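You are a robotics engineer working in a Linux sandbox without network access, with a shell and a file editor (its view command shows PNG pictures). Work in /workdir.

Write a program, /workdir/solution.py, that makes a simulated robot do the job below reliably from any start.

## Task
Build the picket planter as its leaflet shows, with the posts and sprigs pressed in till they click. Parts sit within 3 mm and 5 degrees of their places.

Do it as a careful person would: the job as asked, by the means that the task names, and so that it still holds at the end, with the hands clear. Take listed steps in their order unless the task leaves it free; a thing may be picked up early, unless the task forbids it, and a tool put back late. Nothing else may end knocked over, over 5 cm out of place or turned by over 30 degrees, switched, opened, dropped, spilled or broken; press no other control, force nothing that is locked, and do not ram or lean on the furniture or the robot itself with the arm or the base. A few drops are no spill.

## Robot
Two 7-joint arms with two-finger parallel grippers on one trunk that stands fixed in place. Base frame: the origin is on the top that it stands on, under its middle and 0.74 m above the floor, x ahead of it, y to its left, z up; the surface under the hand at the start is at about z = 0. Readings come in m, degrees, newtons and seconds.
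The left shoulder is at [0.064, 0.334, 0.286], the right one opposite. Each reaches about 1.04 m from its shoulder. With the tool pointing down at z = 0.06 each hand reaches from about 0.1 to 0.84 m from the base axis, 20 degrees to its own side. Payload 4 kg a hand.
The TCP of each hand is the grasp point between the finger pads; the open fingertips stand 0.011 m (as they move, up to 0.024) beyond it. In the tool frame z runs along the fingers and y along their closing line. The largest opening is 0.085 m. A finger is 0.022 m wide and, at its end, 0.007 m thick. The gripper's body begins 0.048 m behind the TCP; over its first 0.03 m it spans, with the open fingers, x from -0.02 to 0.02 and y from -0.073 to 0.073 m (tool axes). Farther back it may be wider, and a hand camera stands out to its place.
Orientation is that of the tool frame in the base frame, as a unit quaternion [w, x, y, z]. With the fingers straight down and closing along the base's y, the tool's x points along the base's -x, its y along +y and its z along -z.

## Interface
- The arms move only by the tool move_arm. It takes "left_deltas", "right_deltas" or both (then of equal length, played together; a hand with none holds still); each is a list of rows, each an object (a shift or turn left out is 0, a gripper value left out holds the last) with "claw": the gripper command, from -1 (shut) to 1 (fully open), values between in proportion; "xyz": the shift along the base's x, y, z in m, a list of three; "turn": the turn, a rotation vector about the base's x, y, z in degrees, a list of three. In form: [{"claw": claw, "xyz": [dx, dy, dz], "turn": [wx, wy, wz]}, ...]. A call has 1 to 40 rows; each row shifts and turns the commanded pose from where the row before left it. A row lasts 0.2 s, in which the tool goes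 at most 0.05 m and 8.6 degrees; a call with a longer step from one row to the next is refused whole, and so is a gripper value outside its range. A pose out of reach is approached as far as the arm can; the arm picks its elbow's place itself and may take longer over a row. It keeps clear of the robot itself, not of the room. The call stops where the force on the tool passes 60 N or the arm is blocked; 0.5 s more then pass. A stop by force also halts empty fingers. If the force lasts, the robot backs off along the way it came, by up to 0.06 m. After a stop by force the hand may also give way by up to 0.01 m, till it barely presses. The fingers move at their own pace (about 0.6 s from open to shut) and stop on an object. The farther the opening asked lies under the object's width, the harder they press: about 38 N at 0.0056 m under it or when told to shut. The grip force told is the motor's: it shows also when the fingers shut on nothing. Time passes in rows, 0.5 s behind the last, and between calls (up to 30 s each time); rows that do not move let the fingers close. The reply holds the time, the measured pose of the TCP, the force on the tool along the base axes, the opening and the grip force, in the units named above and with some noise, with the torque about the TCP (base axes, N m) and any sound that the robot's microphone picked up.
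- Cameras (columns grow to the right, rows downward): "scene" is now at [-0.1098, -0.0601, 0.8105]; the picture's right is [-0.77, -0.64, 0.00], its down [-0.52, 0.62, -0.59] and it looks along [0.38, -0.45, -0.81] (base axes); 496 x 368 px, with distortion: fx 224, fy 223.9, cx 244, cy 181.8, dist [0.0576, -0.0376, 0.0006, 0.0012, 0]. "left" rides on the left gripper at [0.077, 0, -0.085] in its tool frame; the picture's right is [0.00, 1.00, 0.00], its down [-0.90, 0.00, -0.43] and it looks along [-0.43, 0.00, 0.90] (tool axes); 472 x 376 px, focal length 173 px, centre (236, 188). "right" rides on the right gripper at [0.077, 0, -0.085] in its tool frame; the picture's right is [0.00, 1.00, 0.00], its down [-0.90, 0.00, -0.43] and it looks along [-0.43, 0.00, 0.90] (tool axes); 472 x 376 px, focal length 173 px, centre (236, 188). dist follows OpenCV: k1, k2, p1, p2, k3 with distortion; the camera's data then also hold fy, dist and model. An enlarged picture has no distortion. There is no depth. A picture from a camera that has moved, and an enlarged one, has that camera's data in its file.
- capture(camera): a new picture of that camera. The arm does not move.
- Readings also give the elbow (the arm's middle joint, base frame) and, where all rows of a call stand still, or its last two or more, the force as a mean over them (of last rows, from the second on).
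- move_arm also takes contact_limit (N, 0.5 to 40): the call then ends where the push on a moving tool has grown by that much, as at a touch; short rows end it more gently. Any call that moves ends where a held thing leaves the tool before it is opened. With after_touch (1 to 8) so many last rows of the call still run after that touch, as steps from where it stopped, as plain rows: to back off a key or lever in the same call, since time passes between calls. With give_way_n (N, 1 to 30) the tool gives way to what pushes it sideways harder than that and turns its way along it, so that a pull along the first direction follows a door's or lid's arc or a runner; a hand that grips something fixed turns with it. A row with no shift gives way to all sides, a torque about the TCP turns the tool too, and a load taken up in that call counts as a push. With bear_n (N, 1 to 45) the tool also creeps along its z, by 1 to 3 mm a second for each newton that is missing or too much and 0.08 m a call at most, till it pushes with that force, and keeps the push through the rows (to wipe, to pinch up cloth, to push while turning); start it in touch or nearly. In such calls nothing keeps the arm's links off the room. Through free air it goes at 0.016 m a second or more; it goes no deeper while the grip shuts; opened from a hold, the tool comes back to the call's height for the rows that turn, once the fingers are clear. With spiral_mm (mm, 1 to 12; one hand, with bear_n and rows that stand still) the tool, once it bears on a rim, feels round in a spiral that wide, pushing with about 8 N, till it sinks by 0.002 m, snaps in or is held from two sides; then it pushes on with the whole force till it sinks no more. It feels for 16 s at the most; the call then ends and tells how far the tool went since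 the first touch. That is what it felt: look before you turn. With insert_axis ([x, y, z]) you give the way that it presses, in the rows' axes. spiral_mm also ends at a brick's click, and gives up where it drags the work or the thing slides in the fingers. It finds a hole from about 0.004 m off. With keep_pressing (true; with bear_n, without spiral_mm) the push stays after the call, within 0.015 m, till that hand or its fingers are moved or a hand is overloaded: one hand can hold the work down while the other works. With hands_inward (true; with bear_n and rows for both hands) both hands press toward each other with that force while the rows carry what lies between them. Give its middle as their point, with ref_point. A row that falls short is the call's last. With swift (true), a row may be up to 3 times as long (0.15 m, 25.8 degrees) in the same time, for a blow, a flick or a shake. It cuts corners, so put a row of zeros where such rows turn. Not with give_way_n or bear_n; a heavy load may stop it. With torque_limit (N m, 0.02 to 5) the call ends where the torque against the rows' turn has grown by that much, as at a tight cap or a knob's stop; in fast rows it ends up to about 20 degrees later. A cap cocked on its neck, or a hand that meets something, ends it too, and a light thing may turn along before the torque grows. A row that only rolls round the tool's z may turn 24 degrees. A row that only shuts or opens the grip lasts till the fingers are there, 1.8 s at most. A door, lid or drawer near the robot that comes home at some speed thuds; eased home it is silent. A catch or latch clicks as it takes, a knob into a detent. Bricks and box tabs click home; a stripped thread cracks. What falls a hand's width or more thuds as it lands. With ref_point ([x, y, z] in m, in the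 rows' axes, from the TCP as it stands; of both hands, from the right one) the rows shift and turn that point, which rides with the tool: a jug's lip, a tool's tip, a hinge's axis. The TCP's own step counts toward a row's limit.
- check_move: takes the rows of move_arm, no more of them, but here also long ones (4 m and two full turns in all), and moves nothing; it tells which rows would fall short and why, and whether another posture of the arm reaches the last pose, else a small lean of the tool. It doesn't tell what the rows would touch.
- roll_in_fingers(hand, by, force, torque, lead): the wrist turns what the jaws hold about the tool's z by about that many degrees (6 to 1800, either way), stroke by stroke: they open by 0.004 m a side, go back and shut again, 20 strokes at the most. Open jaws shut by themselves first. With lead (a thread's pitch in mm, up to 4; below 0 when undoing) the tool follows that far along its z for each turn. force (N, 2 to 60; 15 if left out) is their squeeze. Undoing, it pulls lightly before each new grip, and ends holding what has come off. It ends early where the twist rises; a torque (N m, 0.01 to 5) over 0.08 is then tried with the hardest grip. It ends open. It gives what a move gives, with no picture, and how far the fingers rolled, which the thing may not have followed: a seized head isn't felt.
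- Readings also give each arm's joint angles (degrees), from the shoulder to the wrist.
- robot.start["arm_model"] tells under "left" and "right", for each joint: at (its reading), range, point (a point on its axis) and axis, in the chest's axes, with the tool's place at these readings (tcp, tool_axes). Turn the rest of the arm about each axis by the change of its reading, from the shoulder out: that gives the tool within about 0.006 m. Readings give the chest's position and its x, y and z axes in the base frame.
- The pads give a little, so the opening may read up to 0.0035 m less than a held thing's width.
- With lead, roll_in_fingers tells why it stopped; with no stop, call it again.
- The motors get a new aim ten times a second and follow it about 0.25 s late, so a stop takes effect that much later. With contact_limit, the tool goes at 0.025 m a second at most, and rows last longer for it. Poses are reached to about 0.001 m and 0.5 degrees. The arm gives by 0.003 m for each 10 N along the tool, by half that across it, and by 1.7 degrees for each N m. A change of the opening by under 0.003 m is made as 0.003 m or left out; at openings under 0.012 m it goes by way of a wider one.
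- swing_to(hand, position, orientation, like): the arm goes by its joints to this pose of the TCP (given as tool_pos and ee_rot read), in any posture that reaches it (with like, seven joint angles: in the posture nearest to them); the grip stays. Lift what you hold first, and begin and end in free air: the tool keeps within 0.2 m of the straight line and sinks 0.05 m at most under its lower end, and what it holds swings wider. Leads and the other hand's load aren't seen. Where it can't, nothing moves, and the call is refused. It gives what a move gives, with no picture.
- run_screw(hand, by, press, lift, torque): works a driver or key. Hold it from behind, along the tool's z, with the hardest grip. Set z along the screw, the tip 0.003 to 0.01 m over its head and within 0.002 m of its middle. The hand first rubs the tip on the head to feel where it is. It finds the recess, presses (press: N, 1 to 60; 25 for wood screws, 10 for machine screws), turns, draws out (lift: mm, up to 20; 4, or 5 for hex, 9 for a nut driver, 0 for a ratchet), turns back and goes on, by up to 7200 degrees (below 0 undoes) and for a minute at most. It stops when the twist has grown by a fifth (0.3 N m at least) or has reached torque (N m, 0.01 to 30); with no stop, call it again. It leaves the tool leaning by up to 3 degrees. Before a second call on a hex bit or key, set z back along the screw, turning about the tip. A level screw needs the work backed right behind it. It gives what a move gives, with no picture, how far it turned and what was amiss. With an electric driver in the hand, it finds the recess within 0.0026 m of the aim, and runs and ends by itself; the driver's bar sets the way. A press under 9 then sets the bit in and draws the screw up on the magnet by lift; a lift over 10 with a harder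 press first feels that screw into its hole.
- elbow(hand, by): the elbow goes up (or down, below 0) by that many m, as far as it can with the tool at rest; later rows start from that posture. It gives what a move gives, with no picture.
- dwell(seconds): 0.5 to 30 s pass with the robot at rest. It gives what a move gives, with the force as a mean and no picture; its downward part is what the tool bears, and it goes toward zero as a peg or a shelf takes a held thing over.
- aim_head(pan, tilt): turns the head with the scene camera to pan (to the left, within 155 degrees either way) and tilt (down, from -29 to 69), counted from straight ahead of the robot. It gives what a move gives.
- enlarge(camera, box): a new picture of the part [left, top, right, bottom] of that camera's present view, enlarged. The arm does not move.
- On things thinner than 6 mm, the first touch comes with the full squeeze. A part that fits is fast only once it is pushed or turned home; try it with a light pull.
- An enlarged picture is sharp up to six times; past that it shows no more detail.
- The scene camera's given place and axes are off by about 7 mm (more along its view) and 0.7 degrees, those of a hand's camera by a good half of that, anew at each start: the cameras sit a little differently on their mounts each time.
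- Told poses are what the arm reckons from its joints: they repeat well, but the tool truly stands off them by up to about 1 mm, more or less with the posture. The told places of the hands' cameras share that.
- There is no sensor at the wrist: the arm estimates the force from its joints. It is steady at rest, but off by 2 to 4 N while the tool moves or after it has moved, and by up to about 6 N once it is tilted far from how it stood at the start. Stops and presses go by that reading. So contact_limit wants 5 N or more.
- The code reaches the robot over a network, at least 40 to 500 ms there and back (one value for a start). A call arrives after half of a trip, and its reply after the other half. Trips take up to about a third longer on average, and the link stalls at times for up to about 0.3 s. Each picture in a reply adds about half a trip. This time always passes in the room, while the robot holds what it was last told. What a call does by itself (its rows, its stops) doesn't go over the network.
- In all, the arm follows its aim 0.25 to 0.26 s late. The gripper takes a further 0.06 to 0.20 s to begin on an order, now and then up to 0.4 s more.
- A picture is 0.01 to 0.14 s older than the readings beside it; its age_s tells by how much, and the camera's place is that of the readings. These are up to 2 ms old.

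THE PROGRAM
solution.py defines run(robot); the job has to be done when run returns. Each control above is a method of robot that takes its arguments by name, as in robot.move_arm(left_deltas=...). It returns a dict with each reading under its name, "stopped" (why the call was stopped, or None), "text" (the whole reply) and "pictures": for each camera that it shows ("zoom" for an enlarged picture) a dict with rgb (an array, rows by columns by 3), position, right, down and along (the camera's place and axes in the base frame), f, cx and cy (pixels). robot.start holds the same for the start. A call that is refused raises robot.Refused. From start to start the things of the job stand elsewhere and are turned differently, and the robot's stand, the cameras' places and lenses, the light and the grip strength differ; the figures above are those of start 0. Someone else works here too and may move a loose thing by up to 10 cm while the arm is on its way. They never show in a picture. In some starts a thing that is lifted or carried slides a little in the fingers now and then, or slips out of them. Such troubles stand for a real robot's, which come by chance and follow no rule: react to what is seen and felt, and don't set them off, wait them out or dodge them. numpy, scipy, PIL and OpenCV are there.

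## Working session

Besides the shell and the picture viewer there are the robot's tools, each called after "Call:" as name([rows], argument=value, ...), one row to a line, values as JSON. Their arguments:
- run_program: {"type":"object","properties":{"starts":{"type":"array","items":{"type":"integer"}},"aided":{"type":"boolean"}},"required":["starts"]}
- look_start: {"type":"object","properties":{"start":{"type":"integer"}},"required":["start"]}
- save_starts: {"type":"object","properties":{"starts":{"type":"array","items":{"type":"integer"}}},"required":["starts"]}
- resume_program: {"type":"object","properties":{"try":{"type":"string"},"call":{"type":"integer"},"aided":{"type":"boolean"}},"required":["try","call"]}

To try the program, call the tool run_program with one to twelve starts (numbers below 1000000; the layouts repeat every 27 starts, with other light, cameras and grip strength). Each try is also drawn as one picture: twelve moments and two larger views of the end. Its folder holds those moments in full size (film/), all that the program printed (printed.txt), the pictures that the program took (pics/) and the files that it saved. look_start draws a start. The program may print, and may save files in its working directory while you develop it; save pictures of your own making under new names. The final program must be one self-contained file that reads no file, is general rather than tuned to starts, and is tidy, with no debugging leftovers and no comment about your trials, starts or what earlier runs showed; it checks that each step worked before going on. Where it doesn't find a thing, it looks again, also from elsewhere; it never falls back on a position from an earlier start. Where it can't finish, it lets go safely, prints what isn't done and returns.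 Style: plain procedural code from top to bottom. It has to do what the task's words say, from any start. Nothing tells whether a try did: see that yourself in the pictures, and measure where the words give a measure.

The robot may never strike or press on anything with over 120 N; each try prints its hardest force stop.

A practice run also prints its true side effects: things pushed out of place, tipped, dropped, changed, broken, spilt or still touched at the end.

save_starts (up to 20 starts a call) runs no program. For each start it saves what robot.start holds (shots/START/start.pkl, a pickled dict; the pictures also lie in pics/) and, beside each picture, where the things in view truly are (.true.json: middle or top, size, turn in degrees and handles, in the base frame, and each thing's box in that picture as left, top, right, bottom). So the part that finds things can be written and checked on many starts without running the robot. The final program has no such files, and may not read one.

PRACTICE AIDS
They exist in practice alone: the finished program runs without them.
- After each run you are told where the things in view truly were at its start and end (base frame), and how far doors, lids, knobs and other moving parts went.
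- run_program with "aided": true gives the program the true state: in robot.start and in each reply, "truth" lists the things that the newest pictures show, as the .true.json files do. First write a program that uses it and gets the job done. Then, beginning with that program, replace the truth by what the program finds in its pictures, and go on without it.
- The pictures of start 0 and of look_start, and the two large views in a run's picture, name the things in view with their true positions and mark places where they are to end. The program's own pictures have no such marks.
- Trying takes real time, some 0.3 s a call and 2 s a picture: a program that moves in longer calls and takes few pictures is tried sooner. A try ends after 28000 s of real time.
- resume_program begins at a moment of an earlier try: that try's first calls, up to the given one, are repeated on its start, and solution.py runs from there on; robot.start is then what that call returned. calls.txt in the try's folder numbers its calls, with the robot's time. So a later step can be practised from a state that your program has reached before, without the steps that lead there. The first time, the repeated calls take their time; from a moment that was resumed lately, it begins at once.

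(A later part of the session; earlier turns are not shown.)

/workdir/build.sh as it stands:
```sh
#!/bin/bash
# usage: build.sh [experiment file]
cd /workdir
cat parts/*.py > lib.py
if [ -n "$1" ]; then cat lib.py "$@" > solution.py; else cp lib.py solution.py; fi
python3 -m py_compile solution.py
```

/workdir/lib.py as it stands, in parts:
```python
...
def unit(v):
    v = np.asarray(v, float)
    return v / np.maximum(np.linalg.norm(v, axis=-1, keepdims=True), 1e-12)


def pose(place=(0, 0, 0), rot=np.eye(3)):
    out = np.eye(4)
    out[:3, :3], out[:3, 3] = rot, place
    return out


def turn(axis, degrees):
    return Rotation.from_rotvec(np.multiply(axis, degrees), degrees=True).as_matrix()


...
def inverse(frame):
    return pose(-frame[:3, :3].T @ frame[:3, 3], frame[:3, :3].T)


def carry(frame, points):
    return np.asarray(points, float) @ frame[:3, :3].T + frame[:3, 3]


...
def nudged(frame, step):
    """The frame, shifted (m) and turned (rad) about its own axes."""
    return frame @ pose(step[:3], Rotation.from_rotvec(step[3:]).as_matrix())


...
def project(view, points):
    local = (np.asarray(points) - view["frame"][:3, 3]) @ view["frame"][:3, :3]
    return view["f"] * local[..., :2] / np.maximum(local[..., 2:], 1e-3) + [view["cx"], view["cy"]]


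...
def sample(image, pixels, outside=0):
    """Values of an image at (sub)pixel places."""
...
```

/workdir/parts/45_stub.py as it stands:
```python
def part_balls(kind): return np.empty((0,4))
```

View /workdir/v/a.png

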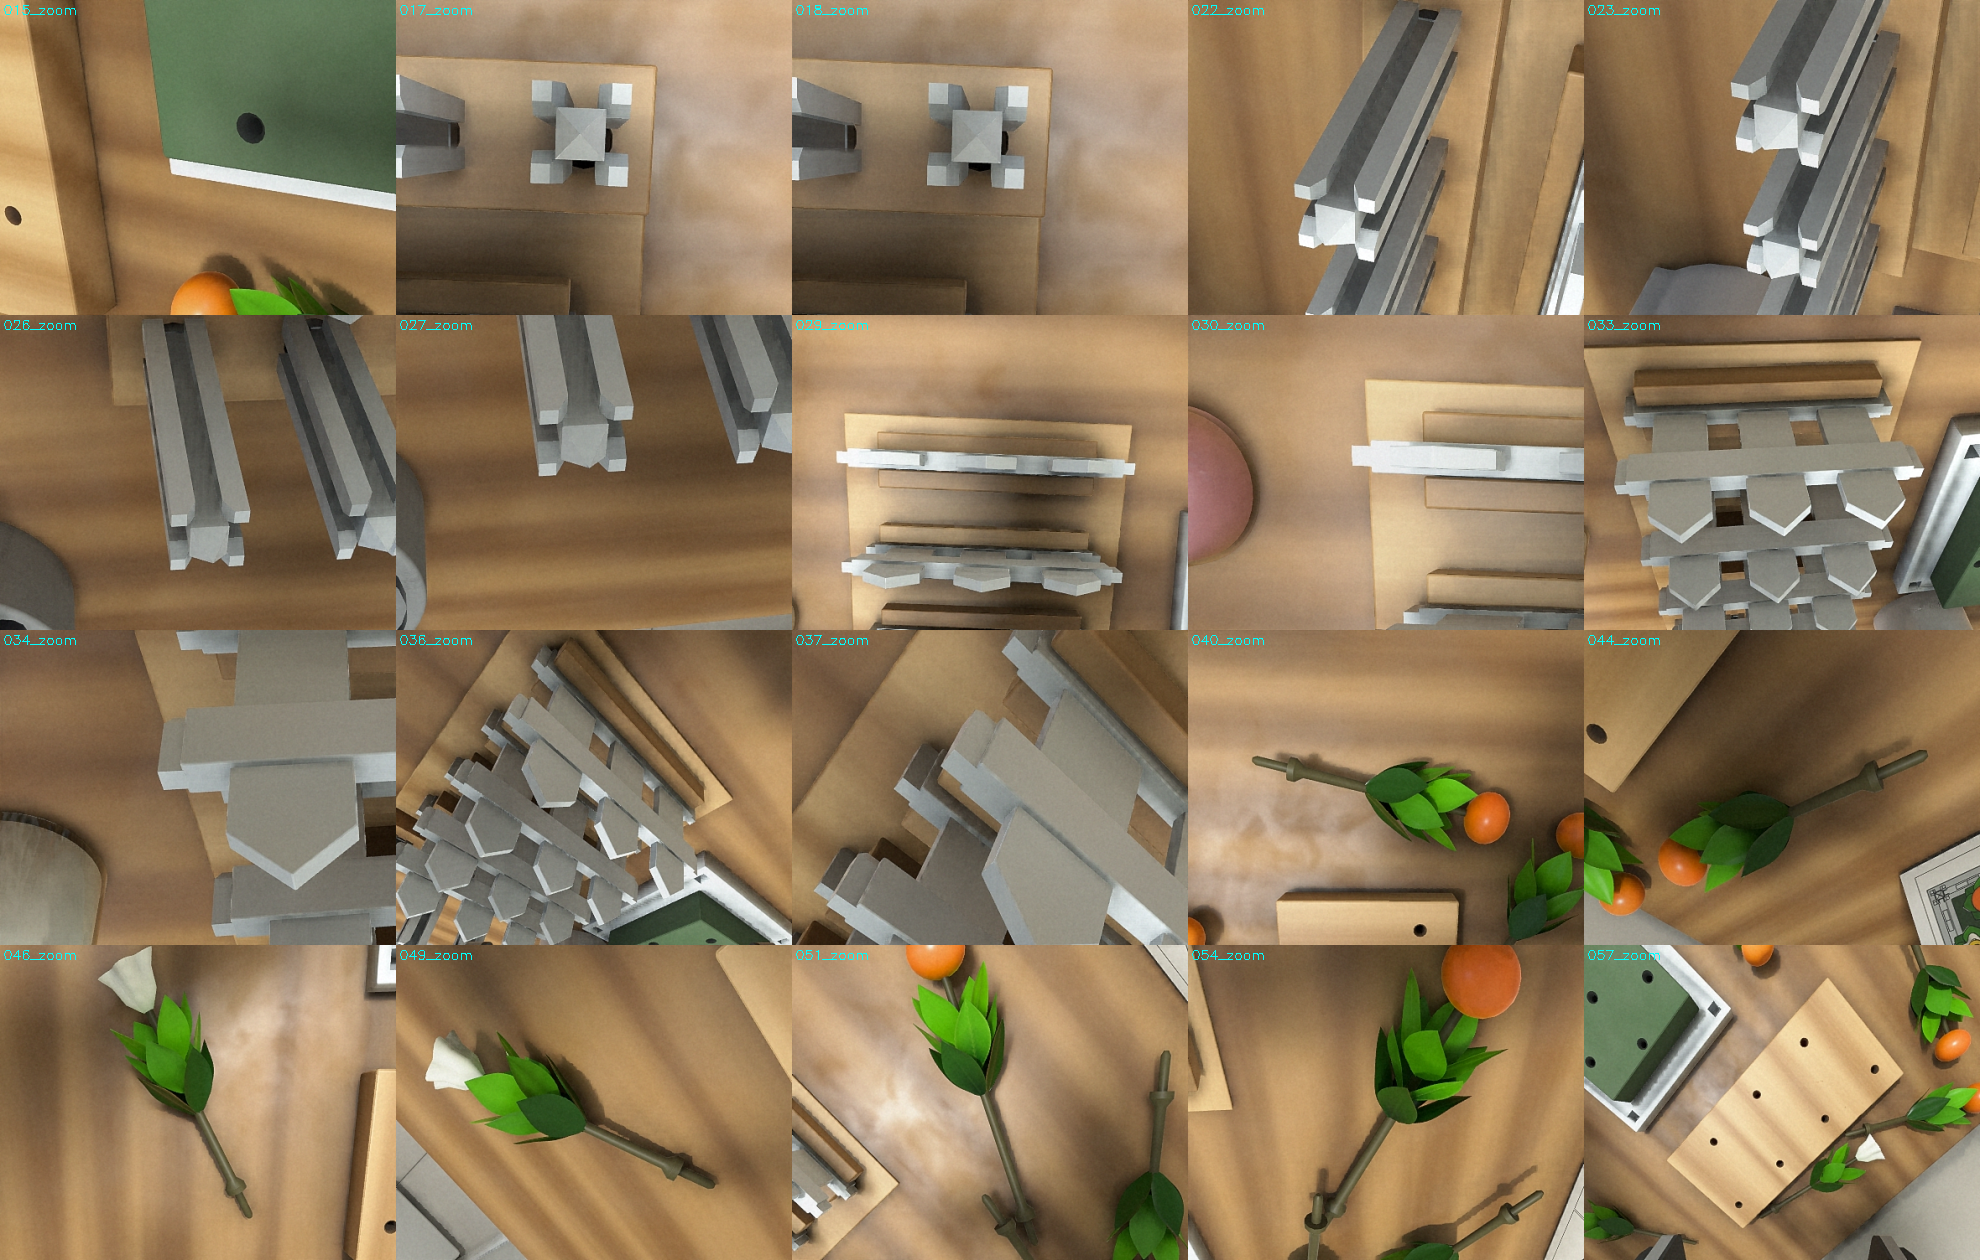

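```bash
cd /workdir; rm parts/45_stub.py; cat > parts/44_fit.py <<'E'

# ---------------------------------------------------------------- fitting shapes to pictures
# A shape has convex "pieces" (plane equations), sharp "edges" (points with their directions) and "turned" profiles.

DIRECTIONS = 8


def planes_of(corners):
    equations = ConvexHull(corners).equations
    return equations[np.unique(equations.round(6), axis=0, return_index=True)[1]]


def corners_of(low, high):
    return np.array(list(itertools.product(*zip(low, high))))


def line_points(start, end, spacing=0.001):
    count = max(1, int(np.linalg.norm(np.subtract(end, start)) / spacing))
    shares = (np.arange(count)[:, None] + 0.5) / count
    return np.hstack([start + shares * np.subtract(end, start), np.tile(unit(np.subtract(end, start)), (count, 1))])


def circle_points(centre, radius, count=24):
    angles = np.arange(count) * 2 * np.pi / count
    out = np.column_stack([np.cos(angles), np.sin(angles), 0 * angles])
    return np.hstack([centre + radius * out, np.cross(Z, out)])


def depth_in(points, pieces):
    """How deep the points lie in the nearest piece; below zero outside all of them."""
    return np.max([-(points @ planes[:, :3].T + planes[:, 3]).max(-1) for planes in pieces], 0)


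def faceted_shape(corner_sets, marks=()):
    """A shape made of convex pieces, with the creases of their union and any further marks as its edges."""
    pieces, edges = [planes_of(corners) for corners in corner_sets], []
    for corners, planes in zip(corner_sets, pieces):
        on_plane = np.abs(corners @ planes[:, :3].T + planes[:, 3]) < 1e-6
        for a, b in itertools.combinations(range(len(corners)), 2):
            if (on_plane[a] & on_plane[b]).sum() >= 2:
                edges.append(line_points(corners[a], corners[b]))
    edges = np.vstack(edges)
    across = unit(np.cross(edges[:, 3:], [0.31, 0.53, 0.79]))
    angles = np.arange(16)[:, None, None] * np.pi / 8
    around = edges[:, :3] + 2e-4 * (np.cos(angles) * across + np.sin(angles) * np.cross(edges[:, 3:], across))
    filled = (depth_in(around, pieces) > -1e-7).sum(0)
    return {"pieces": pieces, "edges": np.vstack([edges[(filled != 8) & (filled < 16)], *marks]), "turned": []}


def limb_points(profile, eye):
    """Where a turned surface (rows of radius and height) ends against its background, as seen from the eye."""
    angles = np.arange(72)[:, None] * np.pi / 36
    slope = unit(np.gradient(profile, axis=0))
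    flat = np.ones_like(angles)
    points = np.stack([profile[:, 0] * np.cos(angles), profile[:, 0] * np.sin(angles), profile[:, 1] * flat], -1)
    normals = np.stack([slope[:, 1] * np.cos(angles), slope[:, 1] * np.sin(angles), -slope[:, 0] * flat], -1)
    skin = np.concatenate([points, normals, ((points - eye) * normals).sum(-1, keepdims=True)], -1)
    limbs = []
    for a, b in ((skin, np.roll(skin, 1, 0)), (skin[:, 1:], skin[:, :-1])):
        crossing = a[..., 6] * b[..., 6] < 0
        a, b = a[crossing], b[crossing]
        limbs.append(a + (b - a) * (a[:, 6] / (a[:, 6] - b[:, 6]))[:, None])
    limbs = np.vstack(limbs)
    return np.hstack([limbs[:, :3], unit(np.cross(limbs[:, 3:6], limbs[:, :3] - eye))])


def hidden_by(points, eye, pieces):
    """Whether any of the convex pieces lies between the points and the eye."""
    hidden = np.zeros(len(points), bool)
    for planes in pieces:
        height, rate = points @ planes[:, :3].T + planes[:, 3] + 1e-4, (eye - points) @ planes[:, :3].T
        crossing = -height / np.where(np.abs(rate) < 1e-12, 1e-12, rate)
        enter, leave = np.where(rate < 0, crossing, 0).max(1), np.where(rate >= 0, crossing, 1).min(1)
        hidden |= np.maximum(enter, 0) < np.minimum(leave, 1)
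    return hidden


def placed_pieces(frame, pieces):
    return [planes @ inverse(frame) for planes in pieces]


def in_picture(view, pixels, border=3):
    return ((pixels > border) & (pixels < np.array(view["rgb"].shape[1::-1]) - 1 - border)).all(-1)


def visible_edges(shape, frame, view, hiders=(), spacing=4):
    """The shape's edge points (in its own frame) that the view shows, thinned out evenly."""
    eye = carry(inverse(frame), view["frame"][:3, 3])
    edges = np.vstack([shape["edges"]] + [limb_points(profile, eye) for profile in shape["turned"]])
    edges = edges[np.abs((unit(edges[:, :3] - eye) * edges[:, 3:]).sum(1)) < 0.985]
    edges = edges[in_picture(view, project(view, carry(frame, edges[:, :3])))]
    edges = edges[~hidden_by(edges[:, :3], eye, shape["pieces"])]
    edges = edges[~hidden_by(carry(frame, edges[:, :3]), view["frame"][:3, 3], list(hiders) + view.get("hiders", []))]
    pixels, normals = edge_pixels(view, frame, edges)
    cells = np.column_stack([pixels // spacing, direction_bins(normals) // 2])
    return edges[np.unique(cells, axis=0, return_index=True)[1]]


def edge_pixels(view, frames, edges):
    """Pixel places and normals of edge points, for one frame or a stack of them."""
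    seen = inverse(view["frame"]) @ frames
    rot = np.swapaxes(seen[..., :3, :3], -1, -2)
    points, ways = edges[:, :3] @ rot + seen[..., None, :3, 3], edges[:, 3:] @ rot
    flat = points[..., :2] / np.maximum(points[..., 2:], 1e-3)
    along = unit(ways[..., :2] - flat * ways[..., 2:])
    return view["f"] * flat + [view["cx"], view["cy"]], along[..., ::-1] * [1, -1]


def direction_bins(normals):
    return np.round(np.arctan2(normals[..., 1], normals[..., 0]) * DIRECTIONS / np.pi).astype(int) % DIRECTIONS


def find_edges(view):
    """Adds to a view its colour slopes and, for each direction, the distance to the nearest edge that runs so."""
    if "slopes" in view:
        return
    image = cv2.GaussianBlur(np.sqrt(view["rgb"].astype(np.float32) + 8) * 20, (0, 0), 1.0)
    gx, gy = cv2.Sobel(image, -1, 1, 0, scale=1 / 8), cv2.Sobel(image, -1, 0, 1, scale=1 / 8)
    tensor = cv2.GaussianBlur(np.dstack([(gx * gx).mean(2), (gx * gy).mean(2), (gy * gy).mean(2)]), (0, 0), 0.6)
    xx, xy, yy = np.moveaxis(tensor, -1, 0)
    strength, angle = np.sqrt(np.hypot(xx - yy, 2 * xy)), 0.5 * np.arctan2(2 * xy, xx - yy)
    pixels = np.dstack(np.meshgrid(np.arange(image.shape[1]), np.arange(image.shape[0])))
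    normals = np.dstack([np.cos(angle), np.sin(angle)])
    view["faint"] = max(1.6, 3.0 * float(np.median(strength)))
    crest = strength > np.maximum(np.maximum(sample(strength, pixels + normals), sample(strength, pixels - normals)), view["faint"])
    view["slopes"], view["edge_distance"] = (gx, gy), np.stack([
        cv2.distanceTransform(np.uint8(~(crest & (np.abs(np.sin(angle - k * np.pi / DIRECTIONS)) < 0.3))), cv2.DIST_L2, 3)
        for k in range(DIRECTIONS)])


def edge_scores(view, frames, edges, slack):
    """For each frame, how many of the edge points lie within about `slack` (m) of a like edge in the picture."""
    pixels, normals = edge_pixels(view, frames, edges)
    inside = in_picture(view, pixels, 0)
    columns, rows = np.moveaxis(np.where(inside[..., None], pixels + 0.5, 0).astype(int), -1, 0)
    distance = view["edge_distance"][direction_bins(normals), rows, columns]
    depth = np.linalg.norm(carry(frames[0], edges[:, :3].mean(0)) - view["frame"][:3, 3])
    return np.where(inside, np.exp(-0.5 * (distance / max(0.9, slack * view["f"] / depth)) ** 2), 0.2).sum(-1)


def match_edges(view, frame, edges, reach):
    """Looks across each edge for its like in the picture: gives the pixels, the normals and which were found."""
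    pixels, normals = edge_pixels(view, frame, edges)
    steps = np.arange(-np.ceil(reach) - 1, np.ceil(reach) + 2)
    spots = pixels[:, None, None] + steps[:, None, None] * normals[:, None, None] \
        + np.array([-1.5, 0, 1.5])[:, None] * (normals[:, ::-1] * [1, -1])[:, None, None]
    gx, gy = (sample(slope, spots).mean(2) for slope in view["slopes"])
    across = np.sqrt(((gx * normals[:, :1, None] + gy * normals[:, 1:, None]) ** 2).mean(-1))
    total = np.sqrt((gx ** 2 + gy ** 2).mean(-1))
    before, here, after = across[:, :-2], across[:, 1:-1], across[:, 2:]
    crest = (here > before) & (here >= after) & (here > 0.8 * view["faint"]) & (here > 0.88 * total[:, 1:-1])
    offsets = steps[1:-1] + 0.5 * (before - after) / np.minimum(before + after - 2 * here, -1e-6)
    worth = crest * np.sqrt(np.minimum(here, 12)) * np.exp(-(np.where(crest, offsets, 0) / reach) ** 2)
    best = np.arange(len(edges)), worth.argmax(1)
    found = worth[best] > 0
    return pixels + np.where(found, offsets[best], 0)[:, None] * normals, normals, found


def varied(basis, frame, steps):
    """The frame, moved by rows of shifts (m) and turns (rad) in the basis's axes."""
    moves = np.tile(np.eye(4), (len(steps), 1, 1))
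    moves[:, :3, 3], moves[:, :3, :3] = steps[:, :3], Rotation.from_rotvec(steps[:, 3:]).as_matrix()
    return basis @ moves @ inverse(basis) @ frame


def polish(shape, frame, views, spread, basis, step, hiders):
    """Pulls the shape's edges onto the pictures' edges; gives the step from the frame and the share of edges that fit."""
    for reach in (4, 3, 2, 1.5, 1.5):
        frames = varied(basis, frame, step + np.vstack([np.zeros(6), 1e-5 * np.eye(6)]))
        if reach in (4, 2):
            edge_sets = [visible_edges(shape, frames[0], view, hiders) for view in views]
        rows, misses, total = [np.empty((0, 6))], [np.empty(0)], sum(len(edges) for edges in edge_sets)
        for view, edges in zip(views, edge_sets):
            if len(edges):
                targets, normals, found = match_edges(view, frames[0], edges, reach)
                miss = ((edge_pixels(view, frames, edges)[0] - targets) * normals).sum(-1)[:, found]
                rows.append((miss[1:] - miss[0]).T / 1e-5)
                misses.append(miss[0])
        rows, misses = np.vstack(rows) * spread, np.concatenate(misses)
        change = np.zeros(6)
        for _ in range(4):
            weighted = rows.T * (0.15 / (1 + ((misses + rows @ change) / (0.3 * reach)) ** 2))
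            change = -np.linalg.solve(weighted @ rows + np.eye(6), weighted @ misses + step / spread)
        step = step + change * spread
    return step, (np.abs(misses + rows @ change) < 1.0).sum() / max(total, 30)


def fit_shape(shape, frame, views, spread, basis=None, hiders=(), tries=1500):
    """The pose near `frame` at which the shape best fits the views, and the share of its edges that fit there.

    `spread` bounds the search: three shifts (mm) and three turns (degrees) in the basis, by default the frame itself."""
    basis = frame if basis is None else basis
    spread = np.maximum(np.multiply(spread, [1e-3] * 3 + [np.pi / 180] * 3), 1e-6)
    rng = np.random.default_rng(1)
    for view in views:
        find_edges(view)
    seen = [(view, visible_edges(shape, frame, view, hiders, 7)) for view in views]
    seen = [(view, edges[rng.permutation(len(edges))[:160]]) for view, edges in seen if len(edges)]
    if not seen:
        return frame, 0.0
    lever = np.linalg.norm(carry(inverse(basis) @ frame, seen[0][1][:, :3]), axis=1).mean()
    scale = spread * [1, 1, 1, lever, lever, lever]
    slack = max(scale.max() / 6, 0.0006)
    steps = np.vstack([np.zeros(6), rng.uniform(-1, 1, (tries, 6)) * spread])
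    for shrink, kept in ((1, 40), (0.6, 20), (0.35, 10), (0.2, 4)):
        frames = varied(basis, frame, steps)
        order = np.argsort(-sum(edge_scores(view, frames, edges, slack * shrink) for view, edges in seen))
        best = []
        for k in order[:30 * kept]:
            if len(best) < kept and all(np.abs((steps[k] - other) / spread * scale).max() > max(slack * shrink, 0.001) for other in best):
                best.append(steps[k])
        jitter = np.minimum(slack * shrink / scale, 0.4) * spread
        steps = np.vstack([best, np.repeat(best, 700 // len(best), 0) + rng.normal(size=(700 // len(best) * len(best), 6)) * jitter])
        steps = np.clip(steps, -1.2 * spread, 1.2 * spread)
    step, share = max((polish(shape, frame, views, spread, basis, step, hiders) for step in best), key=lambda fit: fit[1])
    return varied(basis, frame, step[None])[0], share

E
cat > shapes_p.py <<'E'
from lib import *
def base_shape(p):
    H=[np.array([0,0,p['top']])]+[turn(Z,a)@[p['ring'],0,p['top']] for a in range(0,360,60)]
    marks=[circle_points(h,p['hr']) for h in H]
    c,s=p['corner'],p['sock']
    for k in range(4):
        sq=[turn(Z,90*k)@[c+a*s,c+b*s,p['plate']] for a,b in((-1,-1),(1,-1),(1,1),(-1,1))]
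        marks+=[line_points(sq[i],sq[(i+1)%4]) for i in range(4)]
    return faceted_shape([corners_of((-.084,-.084,0),(.084,.084,p['plate'])),corners_of((-p['foam'],-p['foam'],p['plate']),(p['foam'],p['foam'],p['top']))],marks)
def post_shape(p):
    c=p['core']
    pcs=[np.vstack([corners_of((-c,-c,0),(c,c,p['coretop'])),[[0,0,p['apex']]]])]
    o=p['outer']
    rib=np.vstack([corners_of((p['inner'],p['inner'],0),(o,o,p['ribcut'])),corners_of((p['inner2'],p['inner2'],p['ribtop']),(o,o,p['ribtop']))[::2]])
    pcs+=[rib@turn(Z,90*k).T for k in range(4)]
    return faceted_shape(pcs)
def panel_shape(p):
    pcs=[]
    for lo,hi in((p['r0'],p['r1']),(p['r2'],p['r3'])):
        pcs.append(corners_of((-p['rl'],-p['rt'],lo),(p['rl'],p['rt'],hi)))
        pcs.append(corners_of((-p['tl'],-p['tt'],lo),(p['tl'],p['tt'],hi)))
    for x in(-p['px'],0,p['px']):
        pcs.append(np.vstack([corners_of((x-p['pw'],-p['pt'],0),(x+p['pw'],p['pt'],p['ps'])),[[x,-p['pt'],p['pa']],[x,p['pt'],p['pa']]]]))
    return faceted_shape(pcs)
def draw(view,items,scale=2,gamma=0.8):
    im=cv2.resize(view['rgb'][:,:,::-1],None,fx=scale,fy=scale,interpolation=cv2.INTER_CUBIC)
    im=(255*(im/255.)**gamma).astype('u1')
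    for it in items:
        shape,frame=it[:2]
        e=visible_edges(shape,frame,view,it[2] if len(it)>2 else ())
        for p in project(view,carry(frame,e[:,:3])):
            cv2.circle(im,tuple(int(round(x)) for x in (p+0.5)*scale-0.5),1,(0,0,255),-1)
    return im
def fit_params(maker,p,keys,frame,views,free,mount=False,hiders=(),reaches=(8,6,4,3,2,2,1.5,1.5),skip=None):
    """joint refinement of shape parameters, pose and (optionally) the camera mount, by matched-edge least squares"""
    p=dict(p); E=np.eye(4)
    for v in views: find_edges(v); v['f0']=v['frame'].copy()
    for reach in reaches:
        sh=maker(p); sv=[maker(dict(p,**{k:p[k]+1e-6})) for k in keys]
        J=[];r=[]
        for v in views:
            e=visible_edges(sh,frame,v,hiders)
            t,n,f=match_edges(v,frame,e,reach); e,t,n=e[f],t[f],n[f]
            def miss(vv,fr,ee): return ((edge_pixels(vv,fr,ee)[0]-t)*n).sum(-1)
            m=miss(v,frame,e); cols=[]
            from scipy.spatial import cKDTree
            for s2 in sv:
                idx=cKDTree(s2['edges']*[1,1,1,.01,.01,.01]).query(e*[1,1,1,.01,.01,.01])[1]
                d=(miss(v,frame,s2['edges'][idx])-m)/1e-6
                cols.append(np.where(np.abs(d)<2e4,d,0))
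            for i in free: cols.append((miss(v,nudged(frame,np.eye(6)[i]*1e-6),e)-m)/1e-6)
            if mount:
                for i in range(6): cols.append((miss(dict(v,frame=nudged(v['frame'],np.eye(6)[i]*1e-6)),frame,e)-m)/1e-6)
            J.append(np.array(cols).T); r.append(m)
        J=np.vstack(J); r=np.concatenate(r); x=np.zeros(J.shape[1])
        for _ in range(5):
            w=1/(1+((r+J@x)/(0.3*reach))**2)
            x=-np.linalg.solve(J.T*w@J+np.eye(len(x))*1e4,J.T*w@r)
        for i,k in enumerate(keys): p[k]+=x[i]
        st=np.zeros(6); st[free]=x[len(keys):len(keys)+len(free)]; frame=nudged(frame,st)
        if mount:
            E=nudged(E,x[-6:])
            for v in views: v['frame']=v['f0']@E
    print({k:round(1000*p[k],2) for k in p},'n',len(r),'med',np.median(np.abs(r+J@x)).round(2),'pose',(frame[:3,3]*1000).round(1),Rotation.from_matrix(frame[:3,:3]).as_euler('ZYX',degrees=True).round(2))
    if mount: print('mount',(E[:3,3]*1000).round(2),Rotation.from_matrix(E[:3,:3]).as_rotvec(degrees=True).round(2))
    return p,frame,E
E
cat > t_shape.py <<'E'
from shapes_p import *
import pickle,time
np.set_printoptions(precision=2,suppress=True,linewidth=150)
D=pickle.load(open('runs/012_start0/views.pkl','rb')); D0=pickle.load(open('runs/011_start0/views.pkl','rb'))
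E0=nudged(np.eye(4),np.r_[0.001,0.002,0.001,np.radians([-0.47,0.41,-0.67])])
V=D['base']+D0['right']+[D0['survey'][3]]
for v in V: v['frame']=v['told']@E0
p=dict(top=.052,ring=.0535,hr=.0048,corner=.071,sock=.005,plate=.02,foam=.062)
F=pose([.22,-.3688,0],turn(Z,-87.8))
p,F,E=fit_params(base_shape,p,['ring','hr','corner','sock','plate','foam','top'],F,V,[0,1,2,5],True)
E=E0@E; print(E[:3,3]*1000,Rotation.from_matrix(E[:3,:3]).as_rotvec(degrees=True))
pickle.dump(E,open('v/E0.pkl','wb'))
ims=[draw(V[i],[(base_shape(p),F)],1.4) for i in (0,2,4)]
for k in('post','panel'):
    for v in D[k]: v['frame']=v['told']@E
p=dict(core=.0043,coretop=.084,apex=.089,outer=.009,inner=.0032,inner2=.0054,ribcut=.081,ribtop=.086)
G,s=fit_shape(post_shape(p),pose([.124,-.095,.02],turn(Z,-92)),D['post'],[3,3,3,0,0,2]); print(s)
p,G,_=fit_params(post_shape,p,[k for k in p if k!='outer'],G,D['post'],[0,1,2,3,4,5],reaches=(10,8,6,4,3,2,2,2))
ims+=[draw(D['post'][i],[(post_shape(p),G)],1.4) for i in (0,2,4)]
p=dict(r0=.012,r1=.026,r2=.056,r3=.07,rl=.061,rt=.004,tl=.0665,tt=.0025,px=.04,pw=.014,pt=.0025,ps=.086,pa=.098)
G,s=fit_shape(panel_shape(p),pose([.327,-.165,.004],turn(Z,-92)),D['panel'],[2,2,0,1,0,2]); print(s)
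p,G,_=fit_params(panel_shape,p,[k for k in p],G,D['panel'],[0,1,3,5],reaches=(12,10,8,6,4,3,2,2,2))
ims+=[draw(D['panel'][i],[(panel_shape(p),G)],1.4) for i in (2,3,4)]
cv2.imwrite('v/a.png',np.vstack([np.hstack(ims[i:i+3]) for i in (0,3,6)]))
E
./build.sh; time python3 t_shape.py
```

```text
{'top': np.float64(50.37), 'ring': np.float64(54.2), 'hr': np.float64(4.7), 'corner': np.float64(71.91), 'sock': np.float64(5.0), 'plate': np.float64(17.49), 'foam': np.float64(61.72)} n 6869 med 0.23 pose [ 219.2 -367.7    1.5] [-88.37   0.     0.  ]
mount [ 0.84  1.62 -2.71] [ 0.09 -0.3   0.49]
[ 1.84  3.59 -1.73] [-0.38  0.11 -0.18]
0.6868901145523971
{'core': np.float64(4.58), 'coretop': np.float64(86.98), 'apex': np.float64(94.21), 'outer': 9.0, 'inner': np.float64(3.15), 'inner2': np.float64(5.46), 'ribcut': np.float64(83.05), 'ribtop': np.float64(87.1)} n 2064 med 0.3 pose [123.6 -95.7  15.8] [-91.98  -0.08   0.03]
0.2815208275090858
{'r0': np.float64(14.27), 'r1': np.float64(20.35), 'r2': np.float64(50.95), 'r3': np.float64(68.46), 'rl': np.float64(61.95), 'rt': np.float64(4.0), 'tl': np.float64(66.9), 'tt': np.float64(2.28), 'px': np.float64(40.07), 'pw': np.float64(12.46), 'pt': np.float64(2.33), 'ps': np.float64(86.54), 'pa': np.float64(98.45)} n 2808 med 0.26 pose [ 326.  -165.3    3.9] [-91.91  -0.     0.07]
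real	0m9.004s
user	0m9.524s
sys	0m0.451s
```

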